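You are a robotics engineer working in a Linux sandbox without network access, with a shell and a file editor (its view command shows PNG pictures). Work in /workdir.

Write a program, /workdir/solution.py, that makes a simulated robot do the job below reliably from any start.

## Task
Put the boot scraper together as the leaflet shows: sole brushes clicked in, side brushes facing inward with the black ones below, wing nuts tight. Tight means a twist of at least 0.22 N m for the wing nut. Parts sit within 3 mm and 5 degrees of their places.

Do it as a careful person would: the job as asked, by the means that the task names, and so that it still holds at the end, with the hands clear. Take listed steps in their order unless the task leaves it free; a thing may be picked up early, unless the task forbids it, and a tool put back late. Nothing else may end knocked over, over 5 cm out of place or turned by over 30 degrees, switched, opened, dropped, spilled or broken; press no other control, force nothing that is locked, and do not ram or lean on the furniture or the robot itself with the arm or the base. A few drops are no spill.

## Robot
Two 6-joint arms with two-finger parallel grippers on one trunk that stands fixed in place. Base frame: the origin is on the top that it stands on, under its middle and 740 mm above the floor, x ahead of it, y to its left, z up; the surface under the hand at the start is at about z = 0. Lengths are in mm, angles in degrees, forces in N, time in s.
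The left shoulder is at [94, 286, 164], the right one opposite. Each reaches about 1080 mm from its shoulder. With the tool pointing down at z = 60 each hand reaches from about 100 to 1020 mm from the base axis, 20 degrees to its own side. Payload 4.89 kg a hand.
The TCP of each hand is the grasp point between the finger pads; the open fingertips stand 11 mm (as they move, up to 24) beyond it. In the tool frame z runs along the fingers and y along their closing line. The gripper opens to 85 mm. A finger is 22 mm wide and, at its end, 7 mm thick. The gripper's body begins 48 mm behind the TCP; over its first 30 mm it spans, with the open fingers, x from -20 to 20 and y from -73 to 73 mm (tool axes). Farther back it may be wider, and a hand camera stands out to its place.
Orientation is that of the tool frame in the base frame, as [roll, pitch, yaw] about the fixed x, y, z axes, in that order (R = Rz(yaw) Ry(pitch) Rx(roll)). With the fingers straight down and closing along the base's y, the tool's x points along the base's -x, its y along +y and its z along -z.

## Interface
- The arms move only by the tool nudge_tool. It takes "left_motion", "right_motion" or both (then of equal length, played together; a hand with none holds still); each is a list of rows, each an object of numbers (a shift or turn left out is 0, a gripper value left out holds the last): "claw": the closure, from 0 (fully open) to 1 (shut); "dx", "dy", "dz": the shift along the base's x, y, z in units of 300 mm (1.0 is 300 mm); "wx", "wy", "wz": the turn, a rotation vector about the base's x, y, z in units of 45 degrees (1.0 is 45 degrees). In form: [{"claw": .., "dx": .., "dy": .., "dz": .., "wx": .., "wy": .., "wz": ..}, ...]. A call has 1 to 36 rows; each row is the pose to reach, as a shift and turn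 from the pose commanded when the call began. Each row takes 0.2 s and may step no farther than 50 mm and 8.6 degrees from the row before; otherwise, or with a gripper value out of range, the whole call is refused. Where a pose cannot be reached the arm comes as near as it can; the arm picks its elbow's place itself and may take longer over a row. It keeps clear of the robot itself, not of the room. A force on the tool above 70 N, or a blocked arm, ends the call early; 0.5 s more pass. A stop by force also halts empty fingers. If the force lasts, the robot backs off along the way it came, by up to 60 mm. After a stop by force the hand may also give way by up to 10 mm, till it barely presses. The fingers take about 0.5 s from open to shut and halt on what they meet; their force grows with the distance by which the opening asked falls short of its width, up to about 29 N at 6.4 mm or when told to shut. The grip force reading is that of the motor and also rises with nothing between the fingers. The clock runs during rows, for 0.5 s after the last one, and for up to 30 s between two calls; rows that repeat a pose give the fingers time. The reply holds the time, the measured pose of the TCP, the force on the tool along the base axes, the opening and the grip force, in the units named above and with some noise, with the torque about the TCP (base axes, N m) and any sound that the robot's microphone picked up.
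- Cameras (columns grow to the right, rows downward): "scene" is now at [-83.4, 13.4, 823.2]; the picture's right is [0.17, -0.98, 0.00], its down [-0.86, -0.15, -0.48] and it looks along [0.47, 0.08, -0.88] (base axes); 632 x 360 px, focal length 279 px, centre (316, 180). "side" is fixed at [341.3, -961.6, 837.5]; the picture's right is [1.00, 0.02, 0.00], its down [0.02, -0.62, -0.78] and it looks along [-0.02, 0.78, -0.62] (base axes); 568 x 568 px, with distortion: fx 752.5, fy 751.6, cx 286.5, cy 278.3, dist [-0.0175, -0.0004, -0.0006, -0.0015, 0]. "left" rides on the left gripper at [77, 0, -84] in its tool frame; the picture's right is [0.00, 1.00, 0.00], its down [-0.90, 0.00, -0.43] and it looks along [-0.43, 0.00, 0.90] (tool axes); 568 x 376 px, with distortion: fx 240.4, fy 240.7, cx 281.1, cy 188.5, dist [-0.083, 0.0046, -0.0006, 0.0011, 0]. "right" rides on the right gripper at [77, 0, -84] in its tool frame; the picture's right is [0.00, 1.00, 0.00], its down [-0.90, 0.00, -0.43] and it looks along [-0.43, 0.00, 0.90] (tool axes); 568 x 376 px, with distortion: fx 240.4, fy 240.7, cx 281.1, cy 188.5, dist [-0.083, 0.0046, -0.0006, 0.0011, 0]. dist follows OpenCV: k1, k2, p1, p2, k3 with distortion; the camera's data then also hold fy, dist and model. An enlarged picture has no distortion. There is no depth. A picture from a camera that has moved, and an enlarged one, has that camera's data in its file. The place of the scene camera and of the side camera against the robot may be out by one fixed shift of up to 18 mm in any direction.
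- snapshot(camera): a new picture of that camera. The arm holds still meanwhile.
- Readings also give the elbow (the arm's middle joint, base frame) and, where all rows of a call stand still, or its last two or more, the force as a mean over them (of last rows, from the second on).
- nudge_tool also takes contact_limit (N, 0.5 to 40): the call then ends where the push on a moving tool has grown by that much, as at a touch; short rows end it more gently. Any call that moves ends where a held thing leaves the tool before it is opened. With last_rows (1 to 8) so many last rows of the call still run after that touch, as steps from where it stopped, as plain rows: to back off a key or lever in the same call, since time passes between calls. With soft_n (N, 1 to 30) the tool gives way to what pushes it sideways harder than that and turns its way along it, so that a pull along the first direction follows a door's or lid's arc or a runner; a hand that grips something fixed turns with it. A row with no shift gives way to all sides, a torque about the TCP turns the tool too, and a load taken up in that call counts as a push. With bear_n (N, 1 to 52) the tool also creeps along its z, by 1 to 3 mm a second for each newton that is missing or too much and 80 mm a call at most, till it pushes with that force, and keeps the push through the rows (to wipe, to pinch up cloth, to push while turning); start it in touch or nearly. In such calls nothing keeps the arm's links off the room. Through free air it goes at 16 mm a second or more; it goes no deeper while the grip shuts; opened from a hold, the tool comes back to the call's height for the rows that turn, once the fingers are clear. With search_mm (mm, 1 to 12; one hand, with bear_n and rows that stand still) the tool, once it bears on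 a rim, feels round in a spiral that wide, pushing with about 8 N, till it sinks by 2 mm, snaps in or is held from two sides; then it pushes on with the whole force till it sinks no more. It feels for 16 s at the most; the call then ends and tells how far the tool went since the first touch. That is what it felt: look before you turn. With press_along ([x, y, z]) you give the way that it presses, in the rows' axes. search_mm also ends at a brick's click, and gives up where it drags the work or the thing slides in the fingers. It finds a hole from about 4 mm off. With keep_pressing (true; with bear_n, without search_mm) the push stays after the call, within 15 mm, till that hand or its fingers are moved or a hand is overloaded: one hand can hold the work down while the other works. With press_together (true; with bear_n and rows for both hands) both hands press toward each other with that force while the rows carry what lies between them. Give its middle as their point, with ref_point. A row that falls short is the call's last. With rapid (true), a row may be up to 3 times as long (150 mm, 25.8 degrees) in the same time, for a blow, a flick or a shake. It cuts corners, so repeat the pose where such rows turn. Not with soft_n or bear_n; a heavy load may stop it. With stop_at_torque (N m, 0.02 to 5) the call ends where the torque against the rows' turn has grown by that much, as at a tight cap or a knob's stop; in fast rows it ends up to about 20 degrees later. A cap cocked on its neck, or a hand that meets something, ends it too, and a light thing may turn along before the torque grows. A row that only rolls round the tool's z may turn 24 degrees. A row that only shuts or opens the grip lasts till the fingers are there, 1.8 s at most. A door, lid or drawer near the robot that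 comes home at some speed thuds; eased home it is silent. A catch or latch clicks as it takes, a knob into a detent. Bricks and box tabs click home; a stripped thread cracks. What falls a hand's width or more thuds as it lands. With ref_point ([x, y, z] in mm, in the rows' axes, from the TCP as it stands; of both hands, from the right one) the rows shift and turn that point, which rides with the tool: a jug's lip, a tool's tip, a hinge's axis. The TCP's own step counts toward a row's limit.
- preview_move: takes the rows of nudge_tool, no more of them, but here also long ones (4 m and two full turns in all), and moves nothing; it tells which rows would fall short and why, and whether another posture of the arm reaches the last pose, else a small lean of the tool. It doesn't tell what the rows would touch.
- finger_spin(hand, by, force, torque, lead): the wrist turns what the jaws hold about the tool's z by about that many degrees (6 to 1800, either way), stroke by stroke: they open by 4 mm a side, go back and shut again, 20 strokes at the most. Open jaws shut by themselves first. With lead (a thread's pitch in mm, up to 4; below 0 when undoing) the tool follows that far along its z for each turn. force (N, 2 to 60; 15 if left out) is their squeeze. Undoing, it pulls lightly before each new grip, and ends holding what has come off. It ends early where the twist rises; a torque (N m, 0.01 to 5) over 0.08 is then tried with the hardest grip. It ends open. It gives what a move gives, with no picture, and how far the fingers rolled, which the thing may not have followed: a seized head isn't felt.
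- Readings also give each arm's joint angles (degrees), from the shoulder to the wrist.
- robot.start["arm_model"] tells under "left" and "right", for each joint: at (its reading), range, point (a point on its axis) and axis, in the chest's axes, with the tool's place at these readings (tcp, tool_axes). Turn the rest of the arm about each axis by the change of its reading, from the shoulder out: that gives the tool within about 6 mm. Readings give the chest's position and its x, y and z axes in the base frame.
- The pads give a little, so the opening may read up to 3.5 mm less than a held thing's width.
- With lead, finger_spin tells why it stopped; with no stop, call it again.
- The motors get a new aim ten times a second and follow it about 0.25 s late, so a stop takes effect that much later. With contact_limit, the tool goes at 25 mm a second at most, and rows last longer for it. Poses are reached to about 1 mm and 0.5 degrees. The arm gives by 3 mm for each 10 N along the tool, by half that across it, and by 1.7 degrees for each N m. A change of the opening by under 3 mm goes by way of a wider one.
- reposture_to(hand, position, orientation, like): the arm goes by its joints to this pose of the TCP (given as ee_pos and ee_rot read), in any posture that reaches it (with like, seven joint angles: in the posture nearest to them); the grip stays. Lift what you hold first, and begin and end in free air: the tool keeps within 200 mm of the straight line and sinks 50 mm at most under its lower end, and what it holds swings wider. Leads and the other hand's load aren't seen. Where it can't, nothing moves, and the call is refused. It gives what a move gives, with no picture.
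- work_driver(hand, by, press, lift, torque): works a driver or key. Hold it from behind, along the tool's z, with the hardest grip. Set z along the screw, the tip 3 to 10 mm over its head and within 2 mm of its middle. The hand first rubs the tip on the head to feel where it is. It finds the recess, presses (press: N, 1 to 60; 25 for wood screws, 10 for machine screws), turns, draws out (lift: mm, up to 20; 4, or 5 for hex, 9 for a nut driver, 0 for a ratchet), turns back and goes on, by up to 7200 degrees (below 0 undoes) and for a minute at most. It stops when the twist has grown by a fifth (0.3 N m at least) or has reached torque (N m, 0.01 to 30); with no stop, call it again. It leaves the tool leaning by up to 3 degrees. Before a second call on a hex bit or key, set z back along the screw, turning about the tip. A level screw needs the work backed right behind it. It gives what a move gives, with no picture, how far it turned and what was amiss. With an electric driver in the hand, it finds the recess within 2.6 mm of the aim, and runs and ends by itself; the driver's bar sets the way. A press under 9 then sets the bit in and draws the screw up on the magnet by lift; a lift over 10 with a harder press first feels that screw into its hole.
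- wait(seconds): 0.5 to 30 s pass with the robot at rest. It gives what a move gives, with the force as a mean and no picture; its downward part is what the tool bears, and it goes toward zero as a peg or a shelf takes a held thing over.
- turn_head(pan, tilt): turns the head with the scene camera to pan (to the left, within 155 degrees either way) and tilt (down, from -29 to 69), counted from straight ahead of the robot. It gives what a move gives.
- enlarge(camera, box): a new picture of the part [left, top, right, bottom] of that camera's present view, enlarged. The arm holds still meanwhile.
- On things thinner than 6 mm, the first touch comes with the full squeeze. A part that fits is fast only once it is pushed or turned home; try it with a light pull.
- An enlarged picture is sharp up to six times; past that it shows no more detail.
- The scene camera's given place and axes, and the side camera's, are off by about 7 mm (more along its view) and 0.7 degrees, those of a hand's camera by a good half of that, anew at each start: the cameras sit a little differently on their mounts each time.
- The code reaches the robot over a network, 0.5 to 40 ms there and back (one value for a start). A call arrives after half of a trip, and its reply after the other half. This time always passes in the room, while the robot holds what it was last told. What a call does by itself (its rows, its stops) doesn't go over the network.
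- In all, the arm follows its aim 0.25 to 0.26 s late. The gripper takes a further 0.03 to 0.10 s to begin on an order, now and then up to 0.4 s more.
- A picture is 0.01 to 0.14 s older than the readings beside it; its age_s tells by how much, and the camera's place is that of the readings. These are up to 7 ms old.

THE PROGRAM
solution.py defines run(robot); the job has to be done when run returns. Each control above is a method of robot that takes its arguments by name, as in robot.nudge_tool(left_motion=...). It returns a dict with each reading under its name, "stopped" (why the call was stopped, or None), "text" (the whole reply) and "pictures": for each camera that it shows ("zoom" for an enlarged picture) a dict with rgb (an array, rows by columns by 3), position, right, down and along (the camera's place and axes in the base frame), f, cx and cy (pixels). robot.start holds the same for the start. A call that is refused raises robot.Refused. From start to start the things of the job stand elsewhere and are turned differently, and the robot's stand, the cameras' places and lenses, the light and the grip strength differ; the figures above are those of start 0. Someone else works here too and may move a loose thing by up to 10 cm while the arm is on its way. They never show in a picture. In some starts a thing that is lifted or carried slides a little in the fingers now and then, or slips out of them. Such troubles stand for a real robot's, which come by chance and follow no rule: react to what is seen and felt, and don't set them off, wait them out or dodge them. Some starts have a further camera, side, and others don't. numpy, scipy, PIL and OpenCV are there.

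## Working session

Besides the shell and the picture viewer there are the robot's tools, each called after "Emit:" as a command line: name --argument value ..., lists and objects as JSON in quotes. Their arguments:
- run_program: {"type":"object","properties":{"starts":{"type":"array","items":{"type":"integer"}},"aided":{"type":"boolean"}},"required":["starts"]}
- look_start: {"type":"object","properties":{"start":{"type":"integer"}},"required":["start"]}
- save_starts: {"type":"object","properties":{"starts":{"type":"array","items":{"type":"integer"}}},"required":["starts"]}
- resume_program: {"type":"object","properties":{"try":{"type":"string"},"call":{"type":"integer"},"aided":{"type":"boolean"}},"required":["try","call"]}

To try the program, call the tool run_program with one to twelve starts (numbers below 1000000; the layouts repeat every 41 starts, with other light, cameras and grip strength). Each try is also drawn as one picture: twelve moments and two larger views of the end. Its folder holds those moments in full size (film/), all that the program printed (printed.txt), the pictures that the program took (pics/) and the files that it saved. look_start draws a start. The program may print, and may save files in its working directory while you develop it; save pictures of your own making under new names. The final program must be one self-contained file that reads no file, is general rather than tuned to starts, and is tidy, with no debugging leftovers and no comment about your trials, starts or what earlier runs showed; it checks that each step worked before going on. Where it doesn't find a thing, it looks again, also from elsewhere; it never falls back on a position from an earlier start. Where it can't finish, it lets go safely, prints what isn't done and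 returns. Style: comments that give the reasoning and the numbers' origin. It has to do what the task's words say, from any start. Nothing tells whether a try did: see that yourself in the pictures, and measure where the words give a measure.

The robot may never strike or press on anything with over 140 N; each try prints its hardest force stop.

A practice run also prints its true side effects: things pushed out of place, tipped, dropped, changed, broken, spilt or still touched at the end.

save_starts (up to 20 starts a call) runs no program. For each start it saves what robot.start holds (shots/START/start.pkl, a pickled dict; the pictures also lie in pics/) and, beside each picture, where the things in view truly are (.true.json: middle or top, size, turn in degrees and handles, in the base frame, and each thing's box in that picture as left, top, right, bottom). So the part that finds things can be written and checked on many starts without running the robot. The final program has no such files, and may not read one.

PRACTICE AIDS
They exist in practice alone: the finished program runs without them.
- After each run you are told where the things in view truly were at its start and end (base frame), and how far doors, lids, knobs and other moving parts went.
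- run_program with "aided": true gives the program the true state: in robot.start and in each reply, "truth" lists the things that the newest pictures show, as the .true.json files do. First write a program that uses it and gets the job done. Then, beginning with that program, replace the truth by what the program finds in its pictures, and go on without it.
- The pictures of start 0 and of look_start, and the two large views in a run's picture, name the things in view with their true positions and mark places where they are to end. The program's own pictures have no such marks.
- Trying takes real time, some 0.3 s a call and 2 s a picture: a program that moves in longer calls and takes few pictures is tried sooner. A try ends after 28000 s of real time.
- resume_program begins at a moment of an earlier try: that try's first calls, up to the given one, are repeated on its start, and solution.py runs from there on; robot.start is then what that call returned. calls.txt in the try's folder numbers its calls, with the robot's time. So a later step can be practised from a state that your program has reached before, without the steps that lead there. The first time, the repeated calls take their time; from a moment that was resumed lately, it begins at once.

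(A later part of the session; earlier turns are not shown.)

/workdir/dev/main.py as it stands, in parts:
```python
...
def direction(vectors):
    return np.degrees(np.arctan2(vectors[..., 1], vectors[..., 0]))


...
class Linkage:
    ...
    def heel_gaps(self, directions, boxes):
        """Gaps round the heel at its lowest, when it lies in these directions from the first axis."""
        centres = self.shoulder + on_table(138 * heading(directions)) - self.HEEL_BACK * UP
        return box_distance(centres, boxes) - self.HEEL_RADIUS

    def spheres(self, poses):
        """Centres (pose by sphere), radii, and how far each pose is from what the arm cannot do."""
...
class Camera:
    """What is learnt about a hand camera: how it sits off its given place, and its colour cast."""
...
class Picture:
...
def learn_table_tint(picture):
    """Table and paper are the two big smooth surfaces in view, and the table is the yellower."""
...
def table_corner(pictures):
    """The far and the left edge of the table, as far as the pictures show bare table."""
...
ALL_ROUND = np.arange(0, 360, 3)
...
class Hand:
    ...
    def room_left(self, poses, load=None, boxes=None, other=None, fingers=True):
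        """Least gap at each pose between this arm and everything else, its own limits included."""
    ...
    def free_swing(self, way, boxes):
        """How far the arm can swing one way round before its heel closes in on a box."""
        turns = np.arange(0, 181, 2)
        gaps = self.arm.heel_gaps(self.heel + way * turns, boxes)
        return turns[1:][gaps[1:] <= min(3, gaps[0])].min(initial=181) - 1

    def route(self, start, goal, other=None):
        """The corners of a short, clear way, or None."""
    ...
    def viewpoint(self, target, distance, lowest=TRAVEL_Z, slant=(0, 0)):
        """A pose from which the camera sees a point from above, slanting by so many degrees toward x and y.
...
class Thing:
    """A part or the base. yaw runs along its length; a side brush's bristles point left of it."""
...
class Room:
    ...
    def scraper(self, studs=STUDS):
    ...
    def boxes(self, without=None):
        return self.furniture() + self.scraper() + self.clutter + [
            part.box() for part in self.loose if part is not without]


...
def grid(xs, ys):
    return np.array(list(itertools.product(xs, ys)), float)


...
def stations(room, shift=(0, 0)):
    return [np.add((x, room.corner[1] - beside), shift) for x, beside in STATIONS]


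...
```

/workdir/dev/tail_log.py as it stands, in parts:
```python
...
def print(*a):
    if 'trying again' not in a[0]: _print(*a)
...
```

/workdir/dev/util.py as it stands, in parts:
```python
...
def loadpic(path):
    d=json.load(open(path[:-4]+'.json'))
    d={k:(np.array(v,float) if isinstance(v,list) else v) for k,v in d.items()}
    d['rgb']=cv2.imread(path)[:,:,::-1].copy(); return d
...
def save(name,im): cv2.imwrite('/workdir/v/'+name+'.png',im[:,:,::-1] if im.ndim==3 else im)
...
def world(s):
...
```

```bash
cd /workdir; for r in 036_start258 036_start271; do echo == $r; cut -c1-220 runs/$r/all.txt | head -50; done; cat src/p2_room.py
```

```text
== 036_start258
   1 2.5 r r7  [428.6, 302.2, 300.0] [152.4, -35.5, -170.8] F [1.0, -0.4, 0.7] M [0.0, 0.01, -0.01] w 85.1  
   3     2 first base base (300 281 z0 y90) 0.74 true-est [ 2.5 -3.4] dz 0.0 yaw -0.6 tilt 0
   4 8.5 r r20  [310.4, -319.3, 621.0] [179.7, -0.2, 179.8] F [0.6, 0.0, 0.0] M [-0.05, 0.05, 0.0] w 85.1  
   5 13.0 l r20  [280.7, 595.5, 320.3] [-158.6, -13.3, -60.1] F [1.3, -0.2, 0.0] M [0.02, -0.02, -0.04] w 85.1  
   6 16.8 l r16  [346.1, 566.0, 300.0] [-179.8, -36.8, -0.1] F [1.3, -0.9, -0.8] M [0.01, -0.03, 0.0] w 85.1  
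   8    17 TROUBLE in look_down : no clear way for the left arm
   9 20.4 l r11  [362.5, 569.0, 300.3] [152.5, -35.6, 29.3] F [0.3, -0.3, -0.3] M [0.02, 0.01, 0.04] w 85.1  
  11    20 TROUBLE in look_down : no clear way for the left arm
   12 22.6 l r4  [305.6, 615.4, 299.9] [179.7, -37.0, -0.3] F [-0.3, 0.4, 0.0] M [-0.02, 0.01, -0.01] w 85.1  
   15 24.2 l r4  [312.9, 475.4, 300.4] [152.8, -35.6, 9.4] F [0.3, -0.5, -0.5] M [0.01, 0.02, -0.01] w 85.1  
   18 27.2 l r11  [179.6, 487.3, 299.0] [166.7, -25.2, -57.1] F [0.6, 0.1, 0.2] M [0.03, 0.01, 0.01] w 85.1  
   21 29.5 l r8  [132.8, 635.5, 321.0] [179.9, -12.9, -20.0] F [-0.6, 0.3, 0.3] M [0.0, 0.02, 0.02] w 85.1  
  23    30 TROUBLE in look_down : no clear way for the left arm
  23    30 TROUBLE in survey : the base and its studs were not found
  23    30 END cpu 7.72 real 47.39 pics 14
== 036_start271
   1 2.5 r r8  [428.2, 301.1, 300.4] [152.6, -35.5, -170.9] F [-0.2, -0.6, 1.0] M [-0.01, -0.03, -0.01] w 85.4  
   3     2 first base base (284 477 z0 y178) 0.73 true-est [ 1.9 -6.5] dz 0.0 yaw -0.3 tilt 0
   3     2 TROUBLE in look_down : no clear way for the left arm
   3     2 TROUBLE in look_down : no clear way for the left arm
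   3     2 TROUBLE in look_down : no clear way for the left arm
   3     2 TROUBLE in survey : the base and its studs were not found
   3     2 END cpu 4.18 real 7.59 pics 2


# ---------------------------------------------------------------- room and arms

def box(xy, yaw, length, width, top, wedge=False):
    """A box that stands on the table; a wedge rises along its length from nothing to its top."""
    slope = heading(np.degrees(np.arctan2(top, length))) if wedge else (0, 0)
    return [xy[0], xy[1], *heading(yaw), length / 2, width / 2, top, *slope]


def box_corners(shape, spare=0.0):
    x, y, cos, sin, half_length, half_width, top = shape[:7]
    local = itertools.product(*np.outer([half_length + spare, half_width + spare], (-1, 1)), (0, top))
    return [x, y, 0] + np.array(list(local)) @ [[cos, sin, 0], [-sin, cos, 0], [0, 0, 1]]


def box_distance(points, boxes):
    """Distance of each point from the nearest of the boxes."""
    x, y, cos, sin, half_length, half_width, top, level, rise = np.asarray(boxes, np.float32).T
    px, py, pz = np.moveaxis(np.asarray(points, np.float32), -1, 0)[..., None]
    along, across = (px - x) * cos + (py - y) * sin, (py - y) * cos - (px - x) * sin
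    outside = np.sqrt(np.maximum(np.abs(along) - half_length, 0) ** 2 + np.maximum(pz - top, 0) ** 2
                      + np.maximum(np.abs(across) - half_width, 0) ** 2)
    return np.maximum(outside, pz * level - (along + half_length) * rise).min(-1)


def on_table(xy):
    return np.concatenate([xy, np.zeros_like(xy[..., :1])], -1)


def sphere_gap(centres, radii, others, other_radii):
    gaps = norm(centres[..., :, None, :] - others[..., None, :, :])
    return (gaps - radii[:, None] - other_radii).min((-1, -2))


def fingertip(width):
    """How far the tips stand beyond the TCP: they swing on 57 mm links, 11 mm when open."""
    return 11 + 57.15 * (np.sqrt(1 - ((width / 2 - 5.75) / 57.15) ** 2) - 0.766)


# Camera, the box opposite it, body, knuckles and fingers as spheres in the tool frame (x, y, z, radius).
HAND_SPHERES = np.array([[82, 0, -107, 30], [-45, 0, -108, 30], [0, 0, -135, 45], [0, 0, -95, 45],
                         [0, -49, -80, 22], [0, 49, -80, 22], [0, -48, -42, 24], [0, 48, -42, 24],
                         [0, -28, 5, 20], [0, 28, 5, 20]], float)
CAMERA_AT = np.array([77.0, 0.0, -84.0])


class Linkage:
    """Where the links of one arm go for a pose of its hand, with the elbow up.

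    The lengths are those of robot.start["arm_model"]. The forearm swings in a plane through the
    first axis; the upper arm and the tool lie 138 and 134 mm beside it, toward the other arm.
    """
    UPPER, FORE, WRIST, TOOL, ASIDE = 425.0, 392.0, 100.0, 242.0, 134.0
    # The upper arm ends in a ball whose middle lies behind the second axis. This heel hangs
    # lower than the tops of the studs, and goes round with the arm.
    HEEL_BACK, HEEL_RADIUS = 28.0, 60.0

    def __init__(self, shoulder):
        self.shoulder = np.asarray(shoulder, float)
        self.inward = -np.sign(self.shoulder[1])

    def bearing(self, poses):
        """Direction of the arm's plane; the last joint stands at the hand's yaw less this."""
        wrist = (poses[..., :3] - self.TOOL * tool_axes(poses)[..., 2] - self.shoulder)[..., :2]
        return direction(wrist) - self.inward * np.degrees(np.arcsin(np.minimum(self.ASIDE / norm(wrist), 1)))

    def unwound(self, poses):
        """The same poses, with the yaw counted the way the last joint gets there."""
        poses = np.array(poses, float)
        bearing = self.bearing(poses)
        poses[..., 5] = bearing + wrap(poses[..., 5] - bearing)
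        return poses

    def heel_gaps(self, directions, boxes):
        """Gaps round the heel at its lowest, when it lies in these directions from the first axis."""
        centres = self.shoulder + on_table(138 * heading(directions)) - self.HEEL_BACK * UP
        return box_distance(centres, boxes) - self.HEEL_RADIUS

    def spheres(self, poses):
        """Centres (pose by sphere), radii, and how far each pose is from what the arm cannot do."""
        poses = np.atleast_2d(poses)
        axes = tool_axes(poses)
        tool = axes[:, :, 2]
        out = np.c_[heading(self.bearing(poses)), np.zeros(len(poses))]
        left = np.cross(UP, out)
        aside = self.inward * left
        wrist2 = poses[:, :3] - self.TOOL * tool
        link = np.cross(tool, left)
        bent = np.degrees(np.arcsin(np.minimum(norm(link), 1)))  # near 0, two joints of the wrist line up
        link /= norm(link)[:, None]
        wrist1 = wrist2 - self.WRIST * link - self.ASIDE * aside
        reach = wrist1 - self.shoulder
        span = norm(reach)
        bend = (self.UPPER ** 2 + span ** 2 - self.FORE ** 2) / (2 * self.UPPER * span)
        rise = np.arctan2(reach[:, 2], (reach * out).sum(1)) + np.arccos(np.clip(bend, -1, 1))
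        elbow = self.shoulder + self.UPPER * (np.cos(rise)[:, None] * out + np.outer(np.sin(rise), UP))
        shoulder = self.shoulder + 0 * out
        heel = shoulder + 138 * aside - (elbow - shoulder) * self.HEEL_BACK / self.UPPER

        def rod(start, end, radius, count):
            shares = np.linspace(0, 1, count)[:, None]
            return start[:, None] + shares * (end - start)[:, None], np.full(count, radius)

        # Radii of the housings, as seen beside lengths that are known.
        root = [rod(shoulder - 140 * UP, shoulder + 20 * UP, 64.0, 3),
                rod(shoulder + 50 * aside, shoulder + 150 * aside, 61.0, 3),
                rod(heel, heel, self.HEEL_RADIUS, 1),
                rod(shoulder + 138 * aside, elbow + 138 * aside, 52.0, 10)]
        middle = [rod(elbow + 20 * aside, elbow + 147 * aside, 60.0, 3),
                  rod(elbow + 7 * aside, wrist1 + 7 * aside, 42.0, 10)]
        end = [rod(wrist1 - 13 * aside, wrist1 + 90 * aside, 44.0, 3),
               rod(wrist2 - 110 * link, wrist2, 44.0, 3),
               rod(wrist2 - 20 * tool, wrist2 + 60 * tool, 44.0, 3),
               (from_tool(poses, HAND_SPHERES[:, :3]), HAND_SPHERES[:, 3])]

        def joined(rods):
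            return np.concatenate([c for c, _ in rods], 1), np.concatenate([r for _, r in rods])

        # The last joint ends at 175 degrees and the elbow's ends leave a span of 118 to 817 mm.
        # preview_move refuses poses in which these spheres come within 25 mm of the arm's own root.
        spin = np.degrees(np.arccos(np.clip(-(axes[:, :, 0] * link).sum(1), -1, 1)))
        slack = np.min([2 * (168 - spin), 2 * (810 - span), span - 130, 2 * (175 - np.degrees(rise)),
                        2 * (bent - 25), norm((wrist2 - self.shoulder)[:, :2]) - self.ASIDE - 20,
                        sphere_gap(*joined(end), *joined(root)) - 25], 0)
        return (*joined(root + middle + end), slack)
```

```bash
cd /workdir; cat > dev/t71.py <<'EOF'
import sys; sys.path.insert(0,'/workdir/dev')
import numpy as np, main as M, util as U, time
np.set_printoptions(precision=1,suppress=True,linewidth=200)
for lay,est in ((25,(284,477,178)),(12,(300,281,90))):
    room,H=U.world(lay); L,R=H
    true=room.base
    room.studs_known=False; room.loose=[]; room.clutter=[]; fx=room.fixtures; room.fixtures=[]
    room.base=M.Thing(M.BASE,np.array(est[:2],float),est[2])
    print(lay,'left',L.pose,'heel',L.heel,'right',R.pose, 'corner',room.corner, L.arm.shoulder)
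    B=room.boxes()
    print(' swing',L.free_swing(-1,B),L.free_swing(1,B))
    print(' gaps',dict(zip(M.ALL_ROUND[::3].tolist(),L.arm.heel_gaps(M.ALL_ROUND[::3],room.scraper()).round().tolist())))
    print(' berths',L.room_left(L.berths), [M.direction(L.arm.spheres(b)[0][0,M.HEEL]-L.arm.shoulder).round() for b in L.berths])
    for xy in M.stations(room):
        print(xy,[ (h.side,(v:=h.viewpoint(np.r_[xy,20.],400,300)) and (v[0].round(),round(v[1]),h.route(h.aim,v[0]) is not None)) for h in H])
EOF
python3 dev/t71.py; grep -l . runs/03[2345]*/log.txt | while read f; do s=${f#*start}; s=${s%/*}; echo -n "$((s%41)) "; done
```

```text
25 left [499.5 602.2 284.5  -0.    0.    0. ] heel -50.30513512505964 right [385.4  49.7 299.3  -0.    0.   -0. ] corner [736. 936.] [ 59.9 420.1 164. ]
 swing 180 21
 gaps {0: -24.0, 9: -24.0, 18: -24.0, 27: -19.0, 36: -24.0, 45: -19.0, 54: -8.0, 63: 7.0, 72: 25.0, 81: 44.0, 90: 65.0, 99: 86.0, 108: 106.0, 117: 125.0, 126: 143.0, 135: 159.0, 144: 172.0, 153: 183.0, 162: 190.0, 171: 194.0, 180: 195.0, 189: 193.0, 198: 190.0, 207: 185.0, 216: 178.0, 225: 170.0, 234: 160.0, 243: 150.0, 252: 138.0, 261: 125.0, 270: 111.0, 279: 96.0, 288: 80.0, 297: 64.0, 306: 47.0, 315: 30.0, 324: 14.0, 333: -2.0, 342: -16.0, 351: -24.0}
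 berths [ 47.  47.  47. -20. -20. -20. -20.] [np.float64(-79.0), np.float64(-59.0), np.float64(-39.0), np.float64(-19.0), np.float64(1.0), np.float64(21.0), np.float64(41.0)]
[520. 766.] [('left', (array([576., 766., 321.,   0.,  13.,   0.]), 0, True)), ('right', None)]
[520. 506.] [('left', (array([576., 506., 321.,   0.,  13.,   0.]), 0, True)), ('right', (array([ 500.,  390.,  303.,   25.,   -4., -100.]), 12, True))]
[225. 506.] [('left', (array([281., 506., 321.,   0.,  13.,  -0.]), 0, True)), ('right', (array([198., 426., 314.,  17.,  -4., -60.]), 12, True))]
[225. 766.] [('left', (array([342., 766., 303.,   0.,  25.,   0.]), 12, True)), ('right', (array([207., 562., 300.,  44.,  -2., -60.]), 29, True))]
[225. 246.] [('left', (array([281., 246., 321.,   0.,  13.,  -0.]), 0, True)), ('right', (array([268., 210., 321.,   8.,  10., -40.]), 0, True))]
[520. 246.] [('left', (array([576., 246., 321.,   0.,  13.,   0.]), 0, True)), ('right', (array([548., 197., 321.,  11.,   6., -60.]), 0, True))]
[520. -14.] [('left', (array([576., -14., 321.,   0.,  13.,   0.]), 0, True)), ('right', (array([576., -14., 321.,   0.,  13.,  -0.]), 0, True))]
[225. -14.] [('left', (array([281., -14., 321.,   0.,  13.,   0.]), 0, True)), ('right', (array([281., -14., 321.,   0.,  13.,   0.]), 0, True))]
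12 left [352.2 481.4 308.2   0.1  -0.   -0. ] heel -45.40536680814953 right [388.5  11.2 376.7  -0.   -0.    0. ] corner [736. 736.] [ 60.1 420.  164. ]
 swing 180 11
 gaps {0: -6.0, 9: 10.0, 18: 29.0, 27: 49.0, 36: 69.0, 45: 89.0, 54: 109.0, 63: 128.0, 72: 146.0, 81: 163.0, 90: 178.0, 99: 192.0, 108: 205.0, 117: 215.0, 126: 224.0, 135: 231.0, 144: 237.0, 153: 241.0, 162: 244.0, 171: 245.0, 180: 244.0, 189: 241.0, 198: 236.0, 207: 228.0, 216: 218.0, 225: 206.0, 234: 193.0, 243: 177.0, 252: 160.0, 261: 143.0, 270: 126.0, 279: 106.0, 288: 86.0, 297: 66.0, 306: 45.0, 315: 25.0, 324: 7.0, 333: -6.0, 342: -12.0, 351: -14.0}
 berths [ 47.   47.   43.3 -20.  -20.  -20.  -20. ] [np.float64(-79.0), np.float64(-59.0), np.float64(-39.0), np.float64(-19.0), np.float64(1.0), np.float64(21.0), np.float64(41.0)]
[520. 566.] [('left', (array([576., 566., 321.,   0.,  13.,  -0.]), 0, True)), ('right', (array([529., 400., 300.,  34.,   4., -40.]), 24, True))]
[520. 306.] [('left', (array([576., 306., 321.,   0.,  13.,  -0.]), 0, True)), ('right', (array([530., 251., 321.,  13.,   2., -80.]), 0, True))]
[225. 306.] [('left', (array([281., 306., 321.,   0.,  13.,  -0.]), 0, True)), ('right', (array([235., 251., 321.,  13.,   2., -80.]), 0, True))]
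[225. 566.] [('left', (array([268., 530., 321.,   8.,  10., -40.]), 0, True)), ('right', (array([229., 434., 300.,  28.,   2., -60.]), 16, True))]
[225.  46.] [('left', (array([281.,  46., 321.,   0.,  13.,   0.]), 0, True)), ('right', (array([281.,  46., 321.,   0.,  13.,   0.]), 0, True))]
[520.  46.] [('left', (array([576.,  46., 321.,   0.,  13.,  -0.]), 0, True)), ('right', (array([576.,  46., 321.,   0.,  13.,   0.]), 0, True))]
[ 520. -214.] [('left', (array([ 563., -178.,  321.,   -8.,   10.,   40.]), 0, True)), ('right', (array([ 576., -214.,  321.,    0.,   13.,   -0.]), 0, True))]
[ 225. -214.] [('left', (array([ 278., -195.,  321.,   -4.,   12.,   20.]), 0, True)), ('right', (array([ 281., -214.,  321.,    0.,   13.,   -0.]), 0, True))]
1 3 7 12 18 20 24 25 26 27 20 22 24 25 26 27 1 3 7 14 0 2 4 5 6 8 9 10 11 13 15 16 
```

```bash
cd /workdir; ls runs/036_start271/pics runs/036_start258/pics | head -30; cat src/p6_find.py | sed -n 1,120p
```

```text
runs/036_start258/pics:
000_left.json
000_left.png
000_right.json
000_right.png
000_scene.json
000_scene.png
000_side.json
000_side.png
002_right.json
002_right.png
003_zoom.json
003_zoom.png
009_left.json
009_left.png
010_zoom.json
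010_zoom.png
012_left.json
012_left.png
013_zoom.json
013_zoom.png
016_left.json
016_left.png
017_zoom.json
017_zoom.png
019_left.json
019_left.png
020_zoom.json
020_zoom.png
022_left.json


# ---------------------------------------------------------------- finding things by their colours

def ramp(value, low, high):
    return np.clip((value - low) / (high - low), 0, 1)


def surfaces(plan):
    """How much each cell looks like each material, 0 to 1.

    Red and blue tint against the table's, as measured: wood 0.16, -0.18; yellow bristles 0.13, -0.6;
    brass 0.2, -0.75; steel -0.05, 0.16; paper -0.04, 0.12; the base -0.26, 0.05; red bristles 0.2 to
    0.7, -0.2. Bristles that are black or red are also darker than any shadow.
    """
    bare = plan.tint[plan.seen & (norm(plan.tint[..., :2]) < 0.08) & (plan.tint[..., 2] > -1.2)]
    here = np.median(bare, 0) if len(bare) > 0.1 * plan.seen.size else 0  # the light differs from place to place
    red, blue, light = np.moveaxis((plan.tint - here) * ~plan.glare[..., None], -1, 0)
    dark, golden, green = ramp(light, -0.8, -1.15), ramp(blue, -0.3, -0.45), ramp(red, -0.12, -0.19)
    table = ramp(np.hypot(red, blue), 0.09, 0.045) * ramp(light, -1.6, -1.2)
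    wood = ramp(red, 0.06, 0.11) * ramp(red, 0.32, 0.26) * (1 - golden) * ramp(light, -1.4, -1.0)
    return {"table": table,
            "green": green * ramp(blue, 0.2, 0.14),
            "ground": np.maximum(table, green),
            "gap": 0.4 + 0.6 * np.maximum(table, green),  # may hold a neighbour's side, seen at a slant
            "grey": ramp(blue - red, 0.05, 0.14) * (1 - green) * ramp(light, -1.3, -1.0),
            "wood": wood,
            "woodless": 1 - 0.7 * wood,
            "golden": golden * ramp(red, 0.42, 0.3),
            "brass": golden * ramp(red, 0.42, 0.3) * ramp(red, 0.12, 0.17),
            "black": dark * ramp(red, 0.15, 0.06) * (1 - green),
            "red": dark * ramp(red, 0.06, 0.16) * ramp(blue, -0.6, -0.4),
            "filled": 1 - table}


def grid(xs, ys):
    return np.array(list(itertools.product(xs, ys)), float)


def spread(half, count):
    return np.linspace(-half, half, count)


def ring(radius, count=12):
    return radius * heading(np.arange(count) * 360 / count)


def frame(half_length, half_width, count):
    return np.r_[grid(spread(half_length, count), (-half_width, half_width)),
                 grid((-half_length, half_length), spread(half_width * 0.6, count))]


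def both_sides(*points):
    return np.r_[points, np.multiply(points, (-1, 1))]


def side_brush_pattern(bristles):
    return 24, 360, [(bristles, grid(spread(68, 9), (4, 13, 22))), ("wood", grid(spread(74, 8), (-23, -13, -4))),
                     ("gap", np.r_[grid((-85, 85), (-20, -6, 10)), grid(spread(60, 4), (-34, 34))])]


def upturned_brush_pattern(bristles):
    return 46, 180, [(bristles, grid(spread(68, 9), (-6, 0, 6))), ("gap", frame(86, 21, 4)),
                     ("woodless", grid(spread(60, 5), (-24, -32))), ("woodless", grid(spread(60, 5), (24, 32)))]


BRUSH_BACK_PATTERN = 53, 180, [("wood", grid(spread(72, 10), (-9, 0, 9))), ("gap", frame(85, 20, 4))]
# For each kind: the height at which it is looked for, the turn after which it looks the same, and
# the places in its own frame that have to show a certain material.
PATTERNS = {
    BASE: (13, 180, [("green", frame(115, 94, 7)), ("filled", grid(spread(90, 4), spread(70, 4))),
                     ("table", frame(129, 107, 7))]),
    BLACK: side_brush_pattern("black"),
    YELLOW: side_brush_pattern("golden"),
    SOLE: (28, 180, [("red", grid(spread(57, 9), (-12, 0, 12))), ("gap", frame(74, 26, 4))]),
    BAR: (42, 180, [("grey", grid(spread(62, 14), (0,))), ("ground", grid(spread(55, 5), (-13,))),
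                    ("ground", grid(spread(55, 5), (13,))), ("ground", grid((-72, 72, -80, 80), (0,)))]),
    NUT: (13, 180, [("golden", ring(5.5, 8)), ("golden", grid((-16, -12, 12, 16), (0,))),
                    ("ground", np.r_[grid((-16, 16), (-10, 10)), grid((0,), (-15, 15)), grid((-28, 28), (0,))])]),
    SLEEVE: (28, 0, [("grey", ring(6.5)), ("ground", ring(14))]),
    LYING[SOLE]: (30, 360, [("red", grid(spread(55, 9), (3, 9, 15))), ("wood", grid(spread(60, 8), (-15, -10, -5))),
                            ("gap", frame(74, 26, 4))]),
    UPSIDE_DOWN[SOLE]: (36, 180, [("wood", grid(spread(58, 9), (-14, 0, 14))), ("gap", frame(72, 24, 4))]),
    UPSIDE_DOWN[BLACK]: BRUSH_BACK_PATTERN,
    UPSIDE_DOWN[YELLOW]: BRUSH_BACK_PATTERN,
    LYING[BLACK]: upturned_brush_pattern("black"),
    LYING[YELLOW]: upturned_brush_pattern("golden"),
    LYING[BAR]: (12, 180, [("grey", grid(spread(60, 9), (-17, -6, 6, 17))), ("ground", grid(spread(55, 5), (-26,))),
                           ("ground", grid(spread(55, 5), (26,))), ("ground", grid((-70, 70), (-12, 12)))]),
    # The flanks of a lying sleeve mirror the table, which leaves a grey stripe 12 wide.
    LYING[SLEEVE]: (14, 180, [("grey", grid((-3.5, 0, 3.5), spread(12, 7))), ("ground", grid((-12, 12), spread(11, 3))),
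                              ("ground", grid((-3, 3), (-17, 17)))]),
    LYING[NUT]: (7, 360, [("golden", grid((-5, 0, 5), (-9, -4))),
                          ("golden", both_sides((11, -1), (14, 3), (17, 5), (15, 7))),
                          ("ground", both_sides((3, 8), (14, -9), (19, -4), (24, 5), (15, 14), (4, -17)))]),
}
# A match is the product of a pattern's shares. Below these, other things can match as well as parts.
SURE_MATCH = dict.fromkeys(PATTERNS, 0.65) | {
    BASE: 0.55, BLACK: 0.5, YELLOW: 0.5, NUT: 0.68, UPSIDE_DOWN[NUT]: 0.68,
    BAR: 0.8, LYING[BAR]: 0.8, BAR_ON_END: 0.8, SLEEVE: 0.88, LYING[SLEEVE]: 0.85}
LEAST_MATCH = 0.3
# The bar's ends look like sleeves, and one brush's wood like another's.
LOOK_ALIKES = {SLEEVE: [BAR], LYING[SLEEVE]: [BAR],
               **{UPSIDE_DOWN[kind]: [SOLE, BLACK, YELLOW] for kind in (SOLE, BLACK, YELLOW)}}


def find(kind, pictures, centre, reach, taken, z=0.0, astray=False):
    """Things of a kind with their middle within reach of a point, to a few mm, the best first.

    Places inside the boxes of taken are left out. A thing astray may have anything else round it,
    and all pictures that see a place have a say in how it looks.
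    """
    height, period, pattern = PATTERNS[kind]
    cell = float(np.clip(min(kind.length, kind.width) / 12, 1.5, 4))
    half = reach + 0.8 * kind.length + 20
    groups = [[picture] for picture in pictures] if astray else [pictures]
    plans = [Plan(group, centre - half, centre + half, z + height, cell) for group in groups]
    plan, views, votes = plans[0], sum(plan.seen for plan in plans), [(surfaces(plan), plan.seen) for plan in plans]
    shows = {name: np.float32(sum(vote[name] * seen for vote, seen in votes) / np.maximum(views, 1)
                              + 0.3 * (views == 0)) for name in votes[0][0]}  # what is hidden may be anything
```

```bash
cd /workdir; sed -n 120,265p src/p6_find.py; cat src/p3_picture.py
```

```text
                              + 0.3 * (views == 0)) for name in votes[0][0]}  # what is hidden may be anything
    if kind.standing is NUT and z > 60:  # up there it has to stand out from the yellow bristles
        shows["golden"] = shows["brass"]
    own = shows[pattern[0][0]]
    if astray:
        shows["ground"], shows["gap"] = 1 - own, 1 - 0.6 * own

    def match(places, yaws):
        """The score at each place for each yaw."""
        scores = 1.0
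        for name, points in pattern:
            at = (places[:, None, None] + points @ about_z(yaws)[:, :2, :2].swapaxes(1, 2) - plan.low) / cell
            shares = cv2.remap(shows[name], at.reshape(len(places), -1, 2).astype(np.float32),
                               None, cv2.INTER_LINEAR)
            scores = scores * shares.reshape(at.shape[:-1]).mean(-1)
        return scores

    size = int(min(kind.width, 100) / cell) | 1
    likely = (cv2.blur(own * (views > 0), (size, size)) > 0.12) & (norm(plan.xy - centre) < reach)
    if kind.standing in (SLEEVE, BAR):  # steel parts stand in the open, unlike the like-coloured paper
        likely &= cv2.blur(shows["ground"], (3 * size, 3 * size)) > 0.45
    if kind is BAR:
        likely &= shows["grey"] > 0.6
    spacing = 1 if kind is SLEEVE else 2
    places = plan.xy[::spacing, ::spacing][likely[::spacing, ::spacing]]
    places = places[box_distance(on_table(places) + height * UP / 4, taken) > 0]
    yaw_step = 300 * spacing * cell / 2.5 / max(kind.length, kind.width)
    yaws = np.arange(0, period or 1, yaw_step)
    if not len(places):
        return []
    scores = np.concatenate([match(chunk, yaws) for chunk in np.array_split(places, len(places) // 500 + 1)])
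    found = []
    while scores.max() > LEAST_MATCH / 2 and len(found) < 8:
        place, yaw = np.unravel_index(scores.argmax(), scores.shape)
        around = places[place] + grid(spread(4 * cell, 13), spread(4 * cell, 13))
        turns = yaws[yaw] + spread(yaw_step, 9) * bool(period)
        fine = match(around, turns)
        weights = np.maximum(fine - 0.93 * fine.max(), 0)  # the middle of a flat top
        thing = Thing(kind, weights.sum(1) @ around / weights.sum(), weights.sum(0) @ turns / weights.sum(),
                      z, float(fine.max()), astray)
        scores[box_distance(on_table(places), [thing.box()]) < kind.width / 2] = 0
        scores[place] = 0
        found.append(thing)
    return sorted((thing for thing in found if thing.score > LEAST_MATCH), key=lambda thing: -thing.score)


def sure_parts(room):
    return [part for part in room.loose if part.score > SURE_MATCH[part.kind] and not part.astray]


def trust(room, part):
    """A part that is seen, its score weighed by where it is.

    It counts less at a place that has fooled the eye, had its colour from the start or lies far off
    the kit's half of the table, and more at an empty place of its own, where much of it is hidden.
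    """
    material = PATTERNS[part.kind][2][0][0]
    doubts = near(part.xy, [other.xy for other in room.let_downs], 12)
    doubts += 1.5 * (near(part.xy, room.foreign.get(material, []), 25) > 10)
    doubts += int(part.xy[1] < room.corner[1] - 1020)
    doubts -= any(place.holds(part, room.base) for place in room.empty_places())
    return replace(part, score=min(part.score * 0.7 ** doubts, 1))


def find_astray(room, kind, pictures, centre, reach, levels=(0,)):
    """Parts of a kind, whichever way up, the best first. Views from several sides agree on their level."""
    others = sure_parts(room)
    solids = room.scraper(studs=()) + [part.box() for part in others]

    def masked(picture, twins):
        picture = copy.copy(picture)
        for shape in room.scraper() + [part.box() for part in others]:
            picture.hide(box_corners(shape, 1), shape[6] - 8)
        for part in others + [place.on(room.base) for place in room.filled]:
            if part.kind in twins:
                picture.hide(box_corners(part.box(NUT.length if part.kind is NUT else None), 3))
        return picture

    def highest_rest(xy, within):
        """Nothing floats: how high the things near a point reach."""
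        shapes = room.scraper(() if kind is SLEEVE else STUDS) + solids + room.clutter  # a sleeve would slide down
        tops = [shape[6] for shape in shapes if box_distance(on_table(xy), [shape]) < within]
        return max(tops + [36 * (near(xy, room.foreign["filled"], within) > 0)])

    found = []
    for variant in [variant for variant in PATTERNS if variant.standing is kind]:
        views = [masked(picture, (kind, *LOOK_ALIKES.get(variant, ()))) for picture in pictures]
        half = max(variant.length, variant.width) / 2
        for z in [z for z in levels if z < highest_rest(centre, reach + half) + 6]:
            lean = 10 if kind.length > 100 else 3  # a long part may have one end on something
            taken = room.furniture() + [shape for shape in solids if shape[6] > z + lean]
            found += [trust(room, part) for part in find(variant, views, centre, reach, taken, z, astray=True)
                      if z < highest_rest(part.xy, half) + 6  # one end may lie under an easel, whose sides are open
                      and np.median(box_distance(part.spine(), room.furniture())) > variant.width / 3]
    best = sort_out(found, lambda kind: 3)
    for part in best:  # the middle of the levels that fit about as well
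        same = [other for other in found if other.kind is part.kind and norm(other.xy - part.xy) < kind.width / 2]
        weights = np.maximum([other.score - 0.9 * part.score for other in same], 0)
        middle = np.average([np.r_[other.xy, other.z] for other in same], 0, weights)
        part.xy, part.z = middle[:2], middle[2] * (middle[2] > 5)
    return best


def easels(plan):
    """Wedges for the leaflets, which lean back on easels that reach to the table's far edge."""
    far = plan.xy[..., 0].max()
    paper = (plan.tint[..., 1] - plan.tint[..., 0] > 0.085) & (plan.xy[..., 0] > far - 260)
    paper[:, -1] = paper[0] = True  # closes the printed figures that the plan's border cuts
    wedges = []
    for patch in plan.patches(ndimage.binary_fill_holes(paper), 60, 10000):
        rows = np.unique(patch[:, 1])
        fronts = np.array([patch[patch[:, 1] == y, 0].min() for y in rows])
        at_front = fronts < np.percentile(fronts, 20) + 25  # farther back, the sheet hides more than it covers
        rows, fronts = rows[at_front], fronts[at_front]
        slope = theilslopes(fronts, rows)[0] if np.ptp(rows) > 300 else 0.0
        yaw = -np.degrees(np.arctan(slope))
        # The sheet is 420 wide and rises 265 over 153; the plan may end before its right side does.
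        right, left = min(rows.min(), rows.max() - 420), rows.max()
        front = np.array([np.median(fronts - slope * rows) + slope * (left + right) / 2, (left + right) / 2])
        wedges.append(box(front + (153 / 2 - plan.cell) * heading(yaw), yaw, 153, left - right + 6, 265, wedge=True))
        wedges.append(box(front + 200 * heading(yaw), yaw, 100, left - right + 6, 265))
    return wedges


def clutter(plan, known):
    """Boxes round the other strongly coloured things, taken to be as high as the highest part."""
    other = (norm(plan.tint[..., :2]) > 0.2) | (plan.tint[..., 2] < -1.5)
    leaflets = plan.xy[..., 0].max() - 180  # beyond this, colours are those of the printed figures
    patches = [patch for patch in plan.patches(other, 5, 100)
               if np.median(box_distance(on_table(patch), known)) > 12 and patch[:, 0].min() < leaflets]
    shapes = [cv2.minAreaRect(patch.astype(np.float32)) for patch in patches]
    return [box(middle, yaw, size[0] + 4, size[1] + 4, 42) for middle, size, yaw in shapes]


def sort_out(candidates, wanted):
    """The likeliest things that don't overlap, as many as are wanted of a kind."""
    def rank(thing):  # a bit of a big thing can pass for a small one, but not the other way round
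        return 0.3 * thing.astray - thing.score - thing.kind.standing.width / 100

    kept = []
    for thing in sorted(candidates, key=rank):
        kind = thing.kind.standing
        free = all(box_distance(on_table(thing.xy), [other.box()]) > kind.width / 3 for other in kept)
        if free and sum(other.kind.standing is kind for other in kept) < wanted(kind):
            kept.append(thing)
    return kept


# ---------------------------------------------------------------- pictures

class Camera:
    """What is learnt about a hand camera: how it sits off its given place, and its colour cast."""

    def __init__(self):
        self.mount = np.zeros(6)  # shift and turn, in the camera's own axes
        self.table_tint = None


class Picture:
    def __init__(self, data, camera):
        self.rgb = np.asarray(data["rgb"])
        self.camera = camera
        self.given_place = np.array(data["position"], float)
        self.given_axes = np.array([data["right"], data["down"], data["along"]], float).T
        self.focal = np.array([data["f"], data.get("fy") or data["f"]], float)
        self.centre = np.array([data["cx"], data["cy"]], float)
        self.distortion = np.array(data["dist"], float) if "dist" in data else np.zeros(5)
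        self.hidden = np.zeros(self.rgb.shape[:2], np.uint8)  # up to which height each pixel is blocked

    @property
    def place(self):
        return self.given_place + self.given_axes @ self.camera.mount[:3]

    @property
    def axes(self):
        return self.given_axes @ rotation(self.camera.mount[3:])

    def project(self, points):
        """Pixels of points; those behind or far beside the camera get a pixel far outside."""
        local = (np.asarray(points, float) - self.place) @ self.axes
        depth = np.maximum(local[..., 2], 1e-3)
        x, y = local[..., 0] / depth, local[..., 1] / depth
        k1, k2, p1, p2, _ = self.distortion
        r2 = np.minimum(x * x + y * y, 4.0)
        gain = 1 + k1 * r2 + k2 * r2 * r2
        pixels = np.stack([x * gain + 2 * p1 * x * y + p2 * (r2 + 2 * x * x),
                           y * gain + 2 * p2 * x * y + p1 * (r2 + 2 * y * y)], -1)
        return np.clip(pixels * self.focal + self.centre, -1e4, 1e4)

    def shows(self, points):
        column, row = np.moveaxis(np.round(self.project(points)).astype(int), -1, 0)
        rows, columns = self.hidden.shape
        inside = (column > 1) & (column < columns - 2) & (row > 1) & (row < rows - 2)
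        hidden = self.hidden[np.clip(row, 0, rows - 1), np.clip(column, 0, columns - 1)]
        return inside & (hidden <= np.maximum(points[..., 2], 0))

    def pixel_size(self, point):
        return ((point - self.place) @ self.axes[:, 2]) / self.focal[0]

    def rays(self, pixels):
        lens = np.array([[self.focal[0], 0, self.centre[0]], [0, self.focal[1], self.centre[1]], [0, 0, 1]])
        flat = cv2.undistortPoints(np.reshape(pixels, (-1, 1, 2)).astype(float), lens, self.distortion)[:, 0]
        rays = np.c_[flat, np.ones(len(flat))] @ self.axes.T
        return (rays / norm(rays)[:, None]).reshape(*np.shape(pixels)[:-1], 3)

    def hide_spheres(self, centres, radii):
        rows, columns = self.hidden.shape
        coarse = np.stack(np.meshgrid(np.linspace(0, columns, 72), np.linspace(0, rows, 48)), -1)
        views = centres - self.place
        hit = self.rays(coarse) @ views.T > np.sqrt(np.maximum(norm(views) ** 2 - radii ** 2, 1))
        self.hidden |= 255 * cv2.resize(hit.any(-1).astype(np.uint8), (columns, rows))

    def hide(self, corners, below=255):
        outline = cv2.convexHull(self.project(corners).astype(np.int32))
        self.hidden = np.maximum(self.hidden, cv2.fillConvexPoly(np.zeros_like(self.hidden), outline, int(below)))

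    def sample(self, points, blur=0.0):
        """Colours at a grid of points, smoothed over so many pixels."""
        image = self.rgb.astype(np.float32)
        if blur > 0.3:
            image = cv2.GaussianBlur(image, (0, 0), blur)
        return cv2.remap(image, self.project(points).astype(np.float32), None, cv2.INTER_LINEAR,
                         borderMode=cv2.BORDER_REPLICATE)


def tints(rgb):
    """Red and blue against green, and green itself, as logarithms: shade changes only the last."""
    log = np.log(np.asarray(rgb, np.float32) + 2)
    return np.stack([log[..., 0] - log[..., 1], log[..., 2] - log[..., 1], log[..., 1]], -1)


def learn_table_tint(picture):
    """Table and paper are the two big smooth surfaces in view, and the table is the yellower."""
    tint = tints(cv2.GaussianBlur(picture.rgb.astype(np.float32), (0, 0), 1.5))
    slope = np.hypot(*np.gradient(tint[..., 2]))
    smooth = tint[(cv2.blur(slope, (7, 7)) < 0.008) & (tint[..., 2] > np.log(40))]
    counts, reds, blues = np.histogram2d(smooth[:, 0], smooth[:, 1], 120, [[-0.6, 0.6]] * 2)
    counts = ndimage.gaussian_filter(counts, 1.5)
    peaks = np.argwhere((counts == ndimage.maximum_filter(counts, 7)) & (counts > 0.4 * counts.max()))
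    red, blue = peaks[np.argmin(peaks[:, 1])]
    table = smooth[norm(smooth[:, :2] - [reds[red] + 0.005, blues[blue] + 0.005]) < 0.04]
    picture.camera.table_tint = np.median(table, 0)


class Plan:
    """The table seen from straight above at one height, pieced together from pictures.

    Columns run along x and rows along y. Each cell comes from the picture that sees it most
    steeply and sharply, and holds its tints less those of the bare table.
    """

    def __init__(self, pictures, low, high, z, cell):
        self.low, self.cell = np.asarray(low, float), cell
        self.xy = np.stack(np.meshgrid(np.arange(low[0], high[0], cell), np.arange(low[1], high[1], cell)), -1)
        points = on_table(self.xy) + z * UP
        self.tint = np.zeros(points.shape, np.float32)
        best, glare = np.zeros(points.shape[:2]), np.zeros(points.shape[:2], bool)
        for picture in pictures:
            rays = picture.place - points
            worth = picture.shows(points) * (rays[..., 2] / norm(rays)) ** 3 * picture.focal[0] / rays[..., 2]
            rgb = picture.sample(points, max(0.5 * cell * worth.max(), 0.7))
            better = worth > best
            self.tint[better] = tints(rgb[better]) - picture.camera.table_tint
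            best[better], glare[better] = worth[better], rgb[better][:, 0] > 250
        self.seen = best > 0
        self.glare = self.opened(glare & (self.tint[..., 1] > -0.05), 24)  # overexposed table turns white

    def opened(self, mask, narrowest):
        square = np.ones((int(narrowest / self.cell) | 1,) * 2, np.uint8)
        return cv2.morphologyEx(mask.astype(np.uint8), cv2.MORPH_OPEN, square) > 0

    def patches(self, mask, narrowest, least_area):
        """The cells' places for each connected patch of a mask, without thin bits and small ones."""
        labels, count = ndimage.label(self.opened(mask & self.seen, narrowest))
        patches = [self.xy[labels == i + 1] for i in range(count)]
        return [patch for patch in patches if len(patch) * self.cell ** 2 > least_area]


def table_corner(pictures):
    """The far and the left edge of the table, as far as the pictures show bare table."""
    plan = Plan(pictures, (0, -700), (1100, 1200), 0, 4.0)
    patches = plan.patches((norm(plan.tint[..., :2]) < 0.055) & (plan.tint[..., 2] > -1.2), 20, 5000)
    if not patches:
        raise Trouble("the table is not in view")
    return np.percentile(np.concatenate(patches), 99.7, axis=0)
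```

```bash
cd /workdir; cat > dev/t72.py <<'EOF'
import sys; sys.path.insert(0,'/workdir/dev')
import numpy as np, main as M, util as U, time, glob, cv2
np.set_printoptions(precision=2,suppress=True,linewidth=200)
ims=[]
for run in ('036_start258','036_start271'):
    P=[]
    for side in ('left','right'):
        d=U.loadpic(f'runs/{run}/pics/000_{side}.png'); p=M.Picture(d,M.Camera()); M.learn_table_tint(p); P.append(p); ims.append(d['rgb'])
        print(run,side,p.camera.table_tint)
    print(M.table_corner(P),[M.table_corner([p]) for p in P])
U.save('a',U.grid(ims,2))
EOF
python3 dev/t72.py; cat runs/036_start271/calls.txt | cut -c1-200
```

```text
036_start258 left [ 0.06 -0.2   4.71]
036_start258 right [ 0.04 -0.18  5.11]
[740. 736.] [array([744., 736.]), array([728., 716.])]
036_start271 left [ 0.05 -0.21  4.9 ]
036_start271 right [ 0.08 -0.23  5.  ]
[736. 932.] [array([692., 932.]), array([736., 672.])]
1 2.5 s nudge_tool
2 2.5 s snapshot
3 2.6 s enlarge
```

View /workdir/v/a.png

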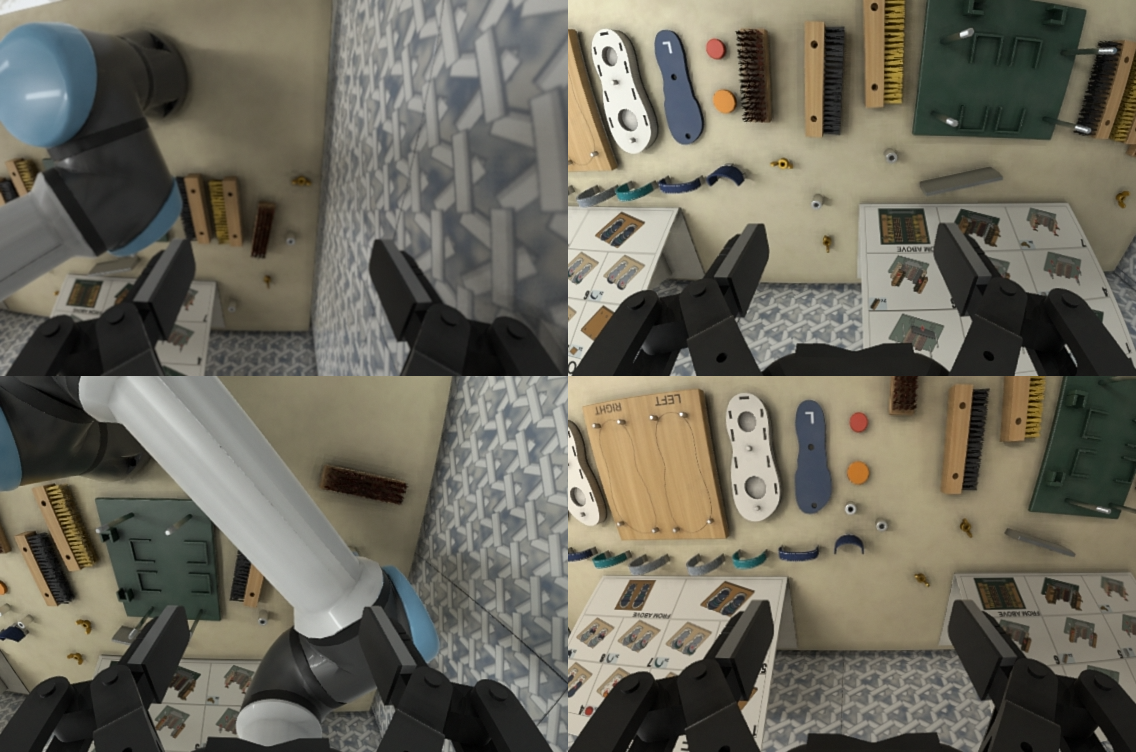

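Emit:
save_starts --starts '[258,271]'

```text
shots/258: start.pkl, pics/000_scene.true.json, pics/000_right.true.json, pics/000_left.true.json, pics/000_side.true.json
shots/271: start.pkl, pics/000_scene.true.json, pics/000_right.true.json, pics/000_left.true.json, pics/000_side.true.json
```

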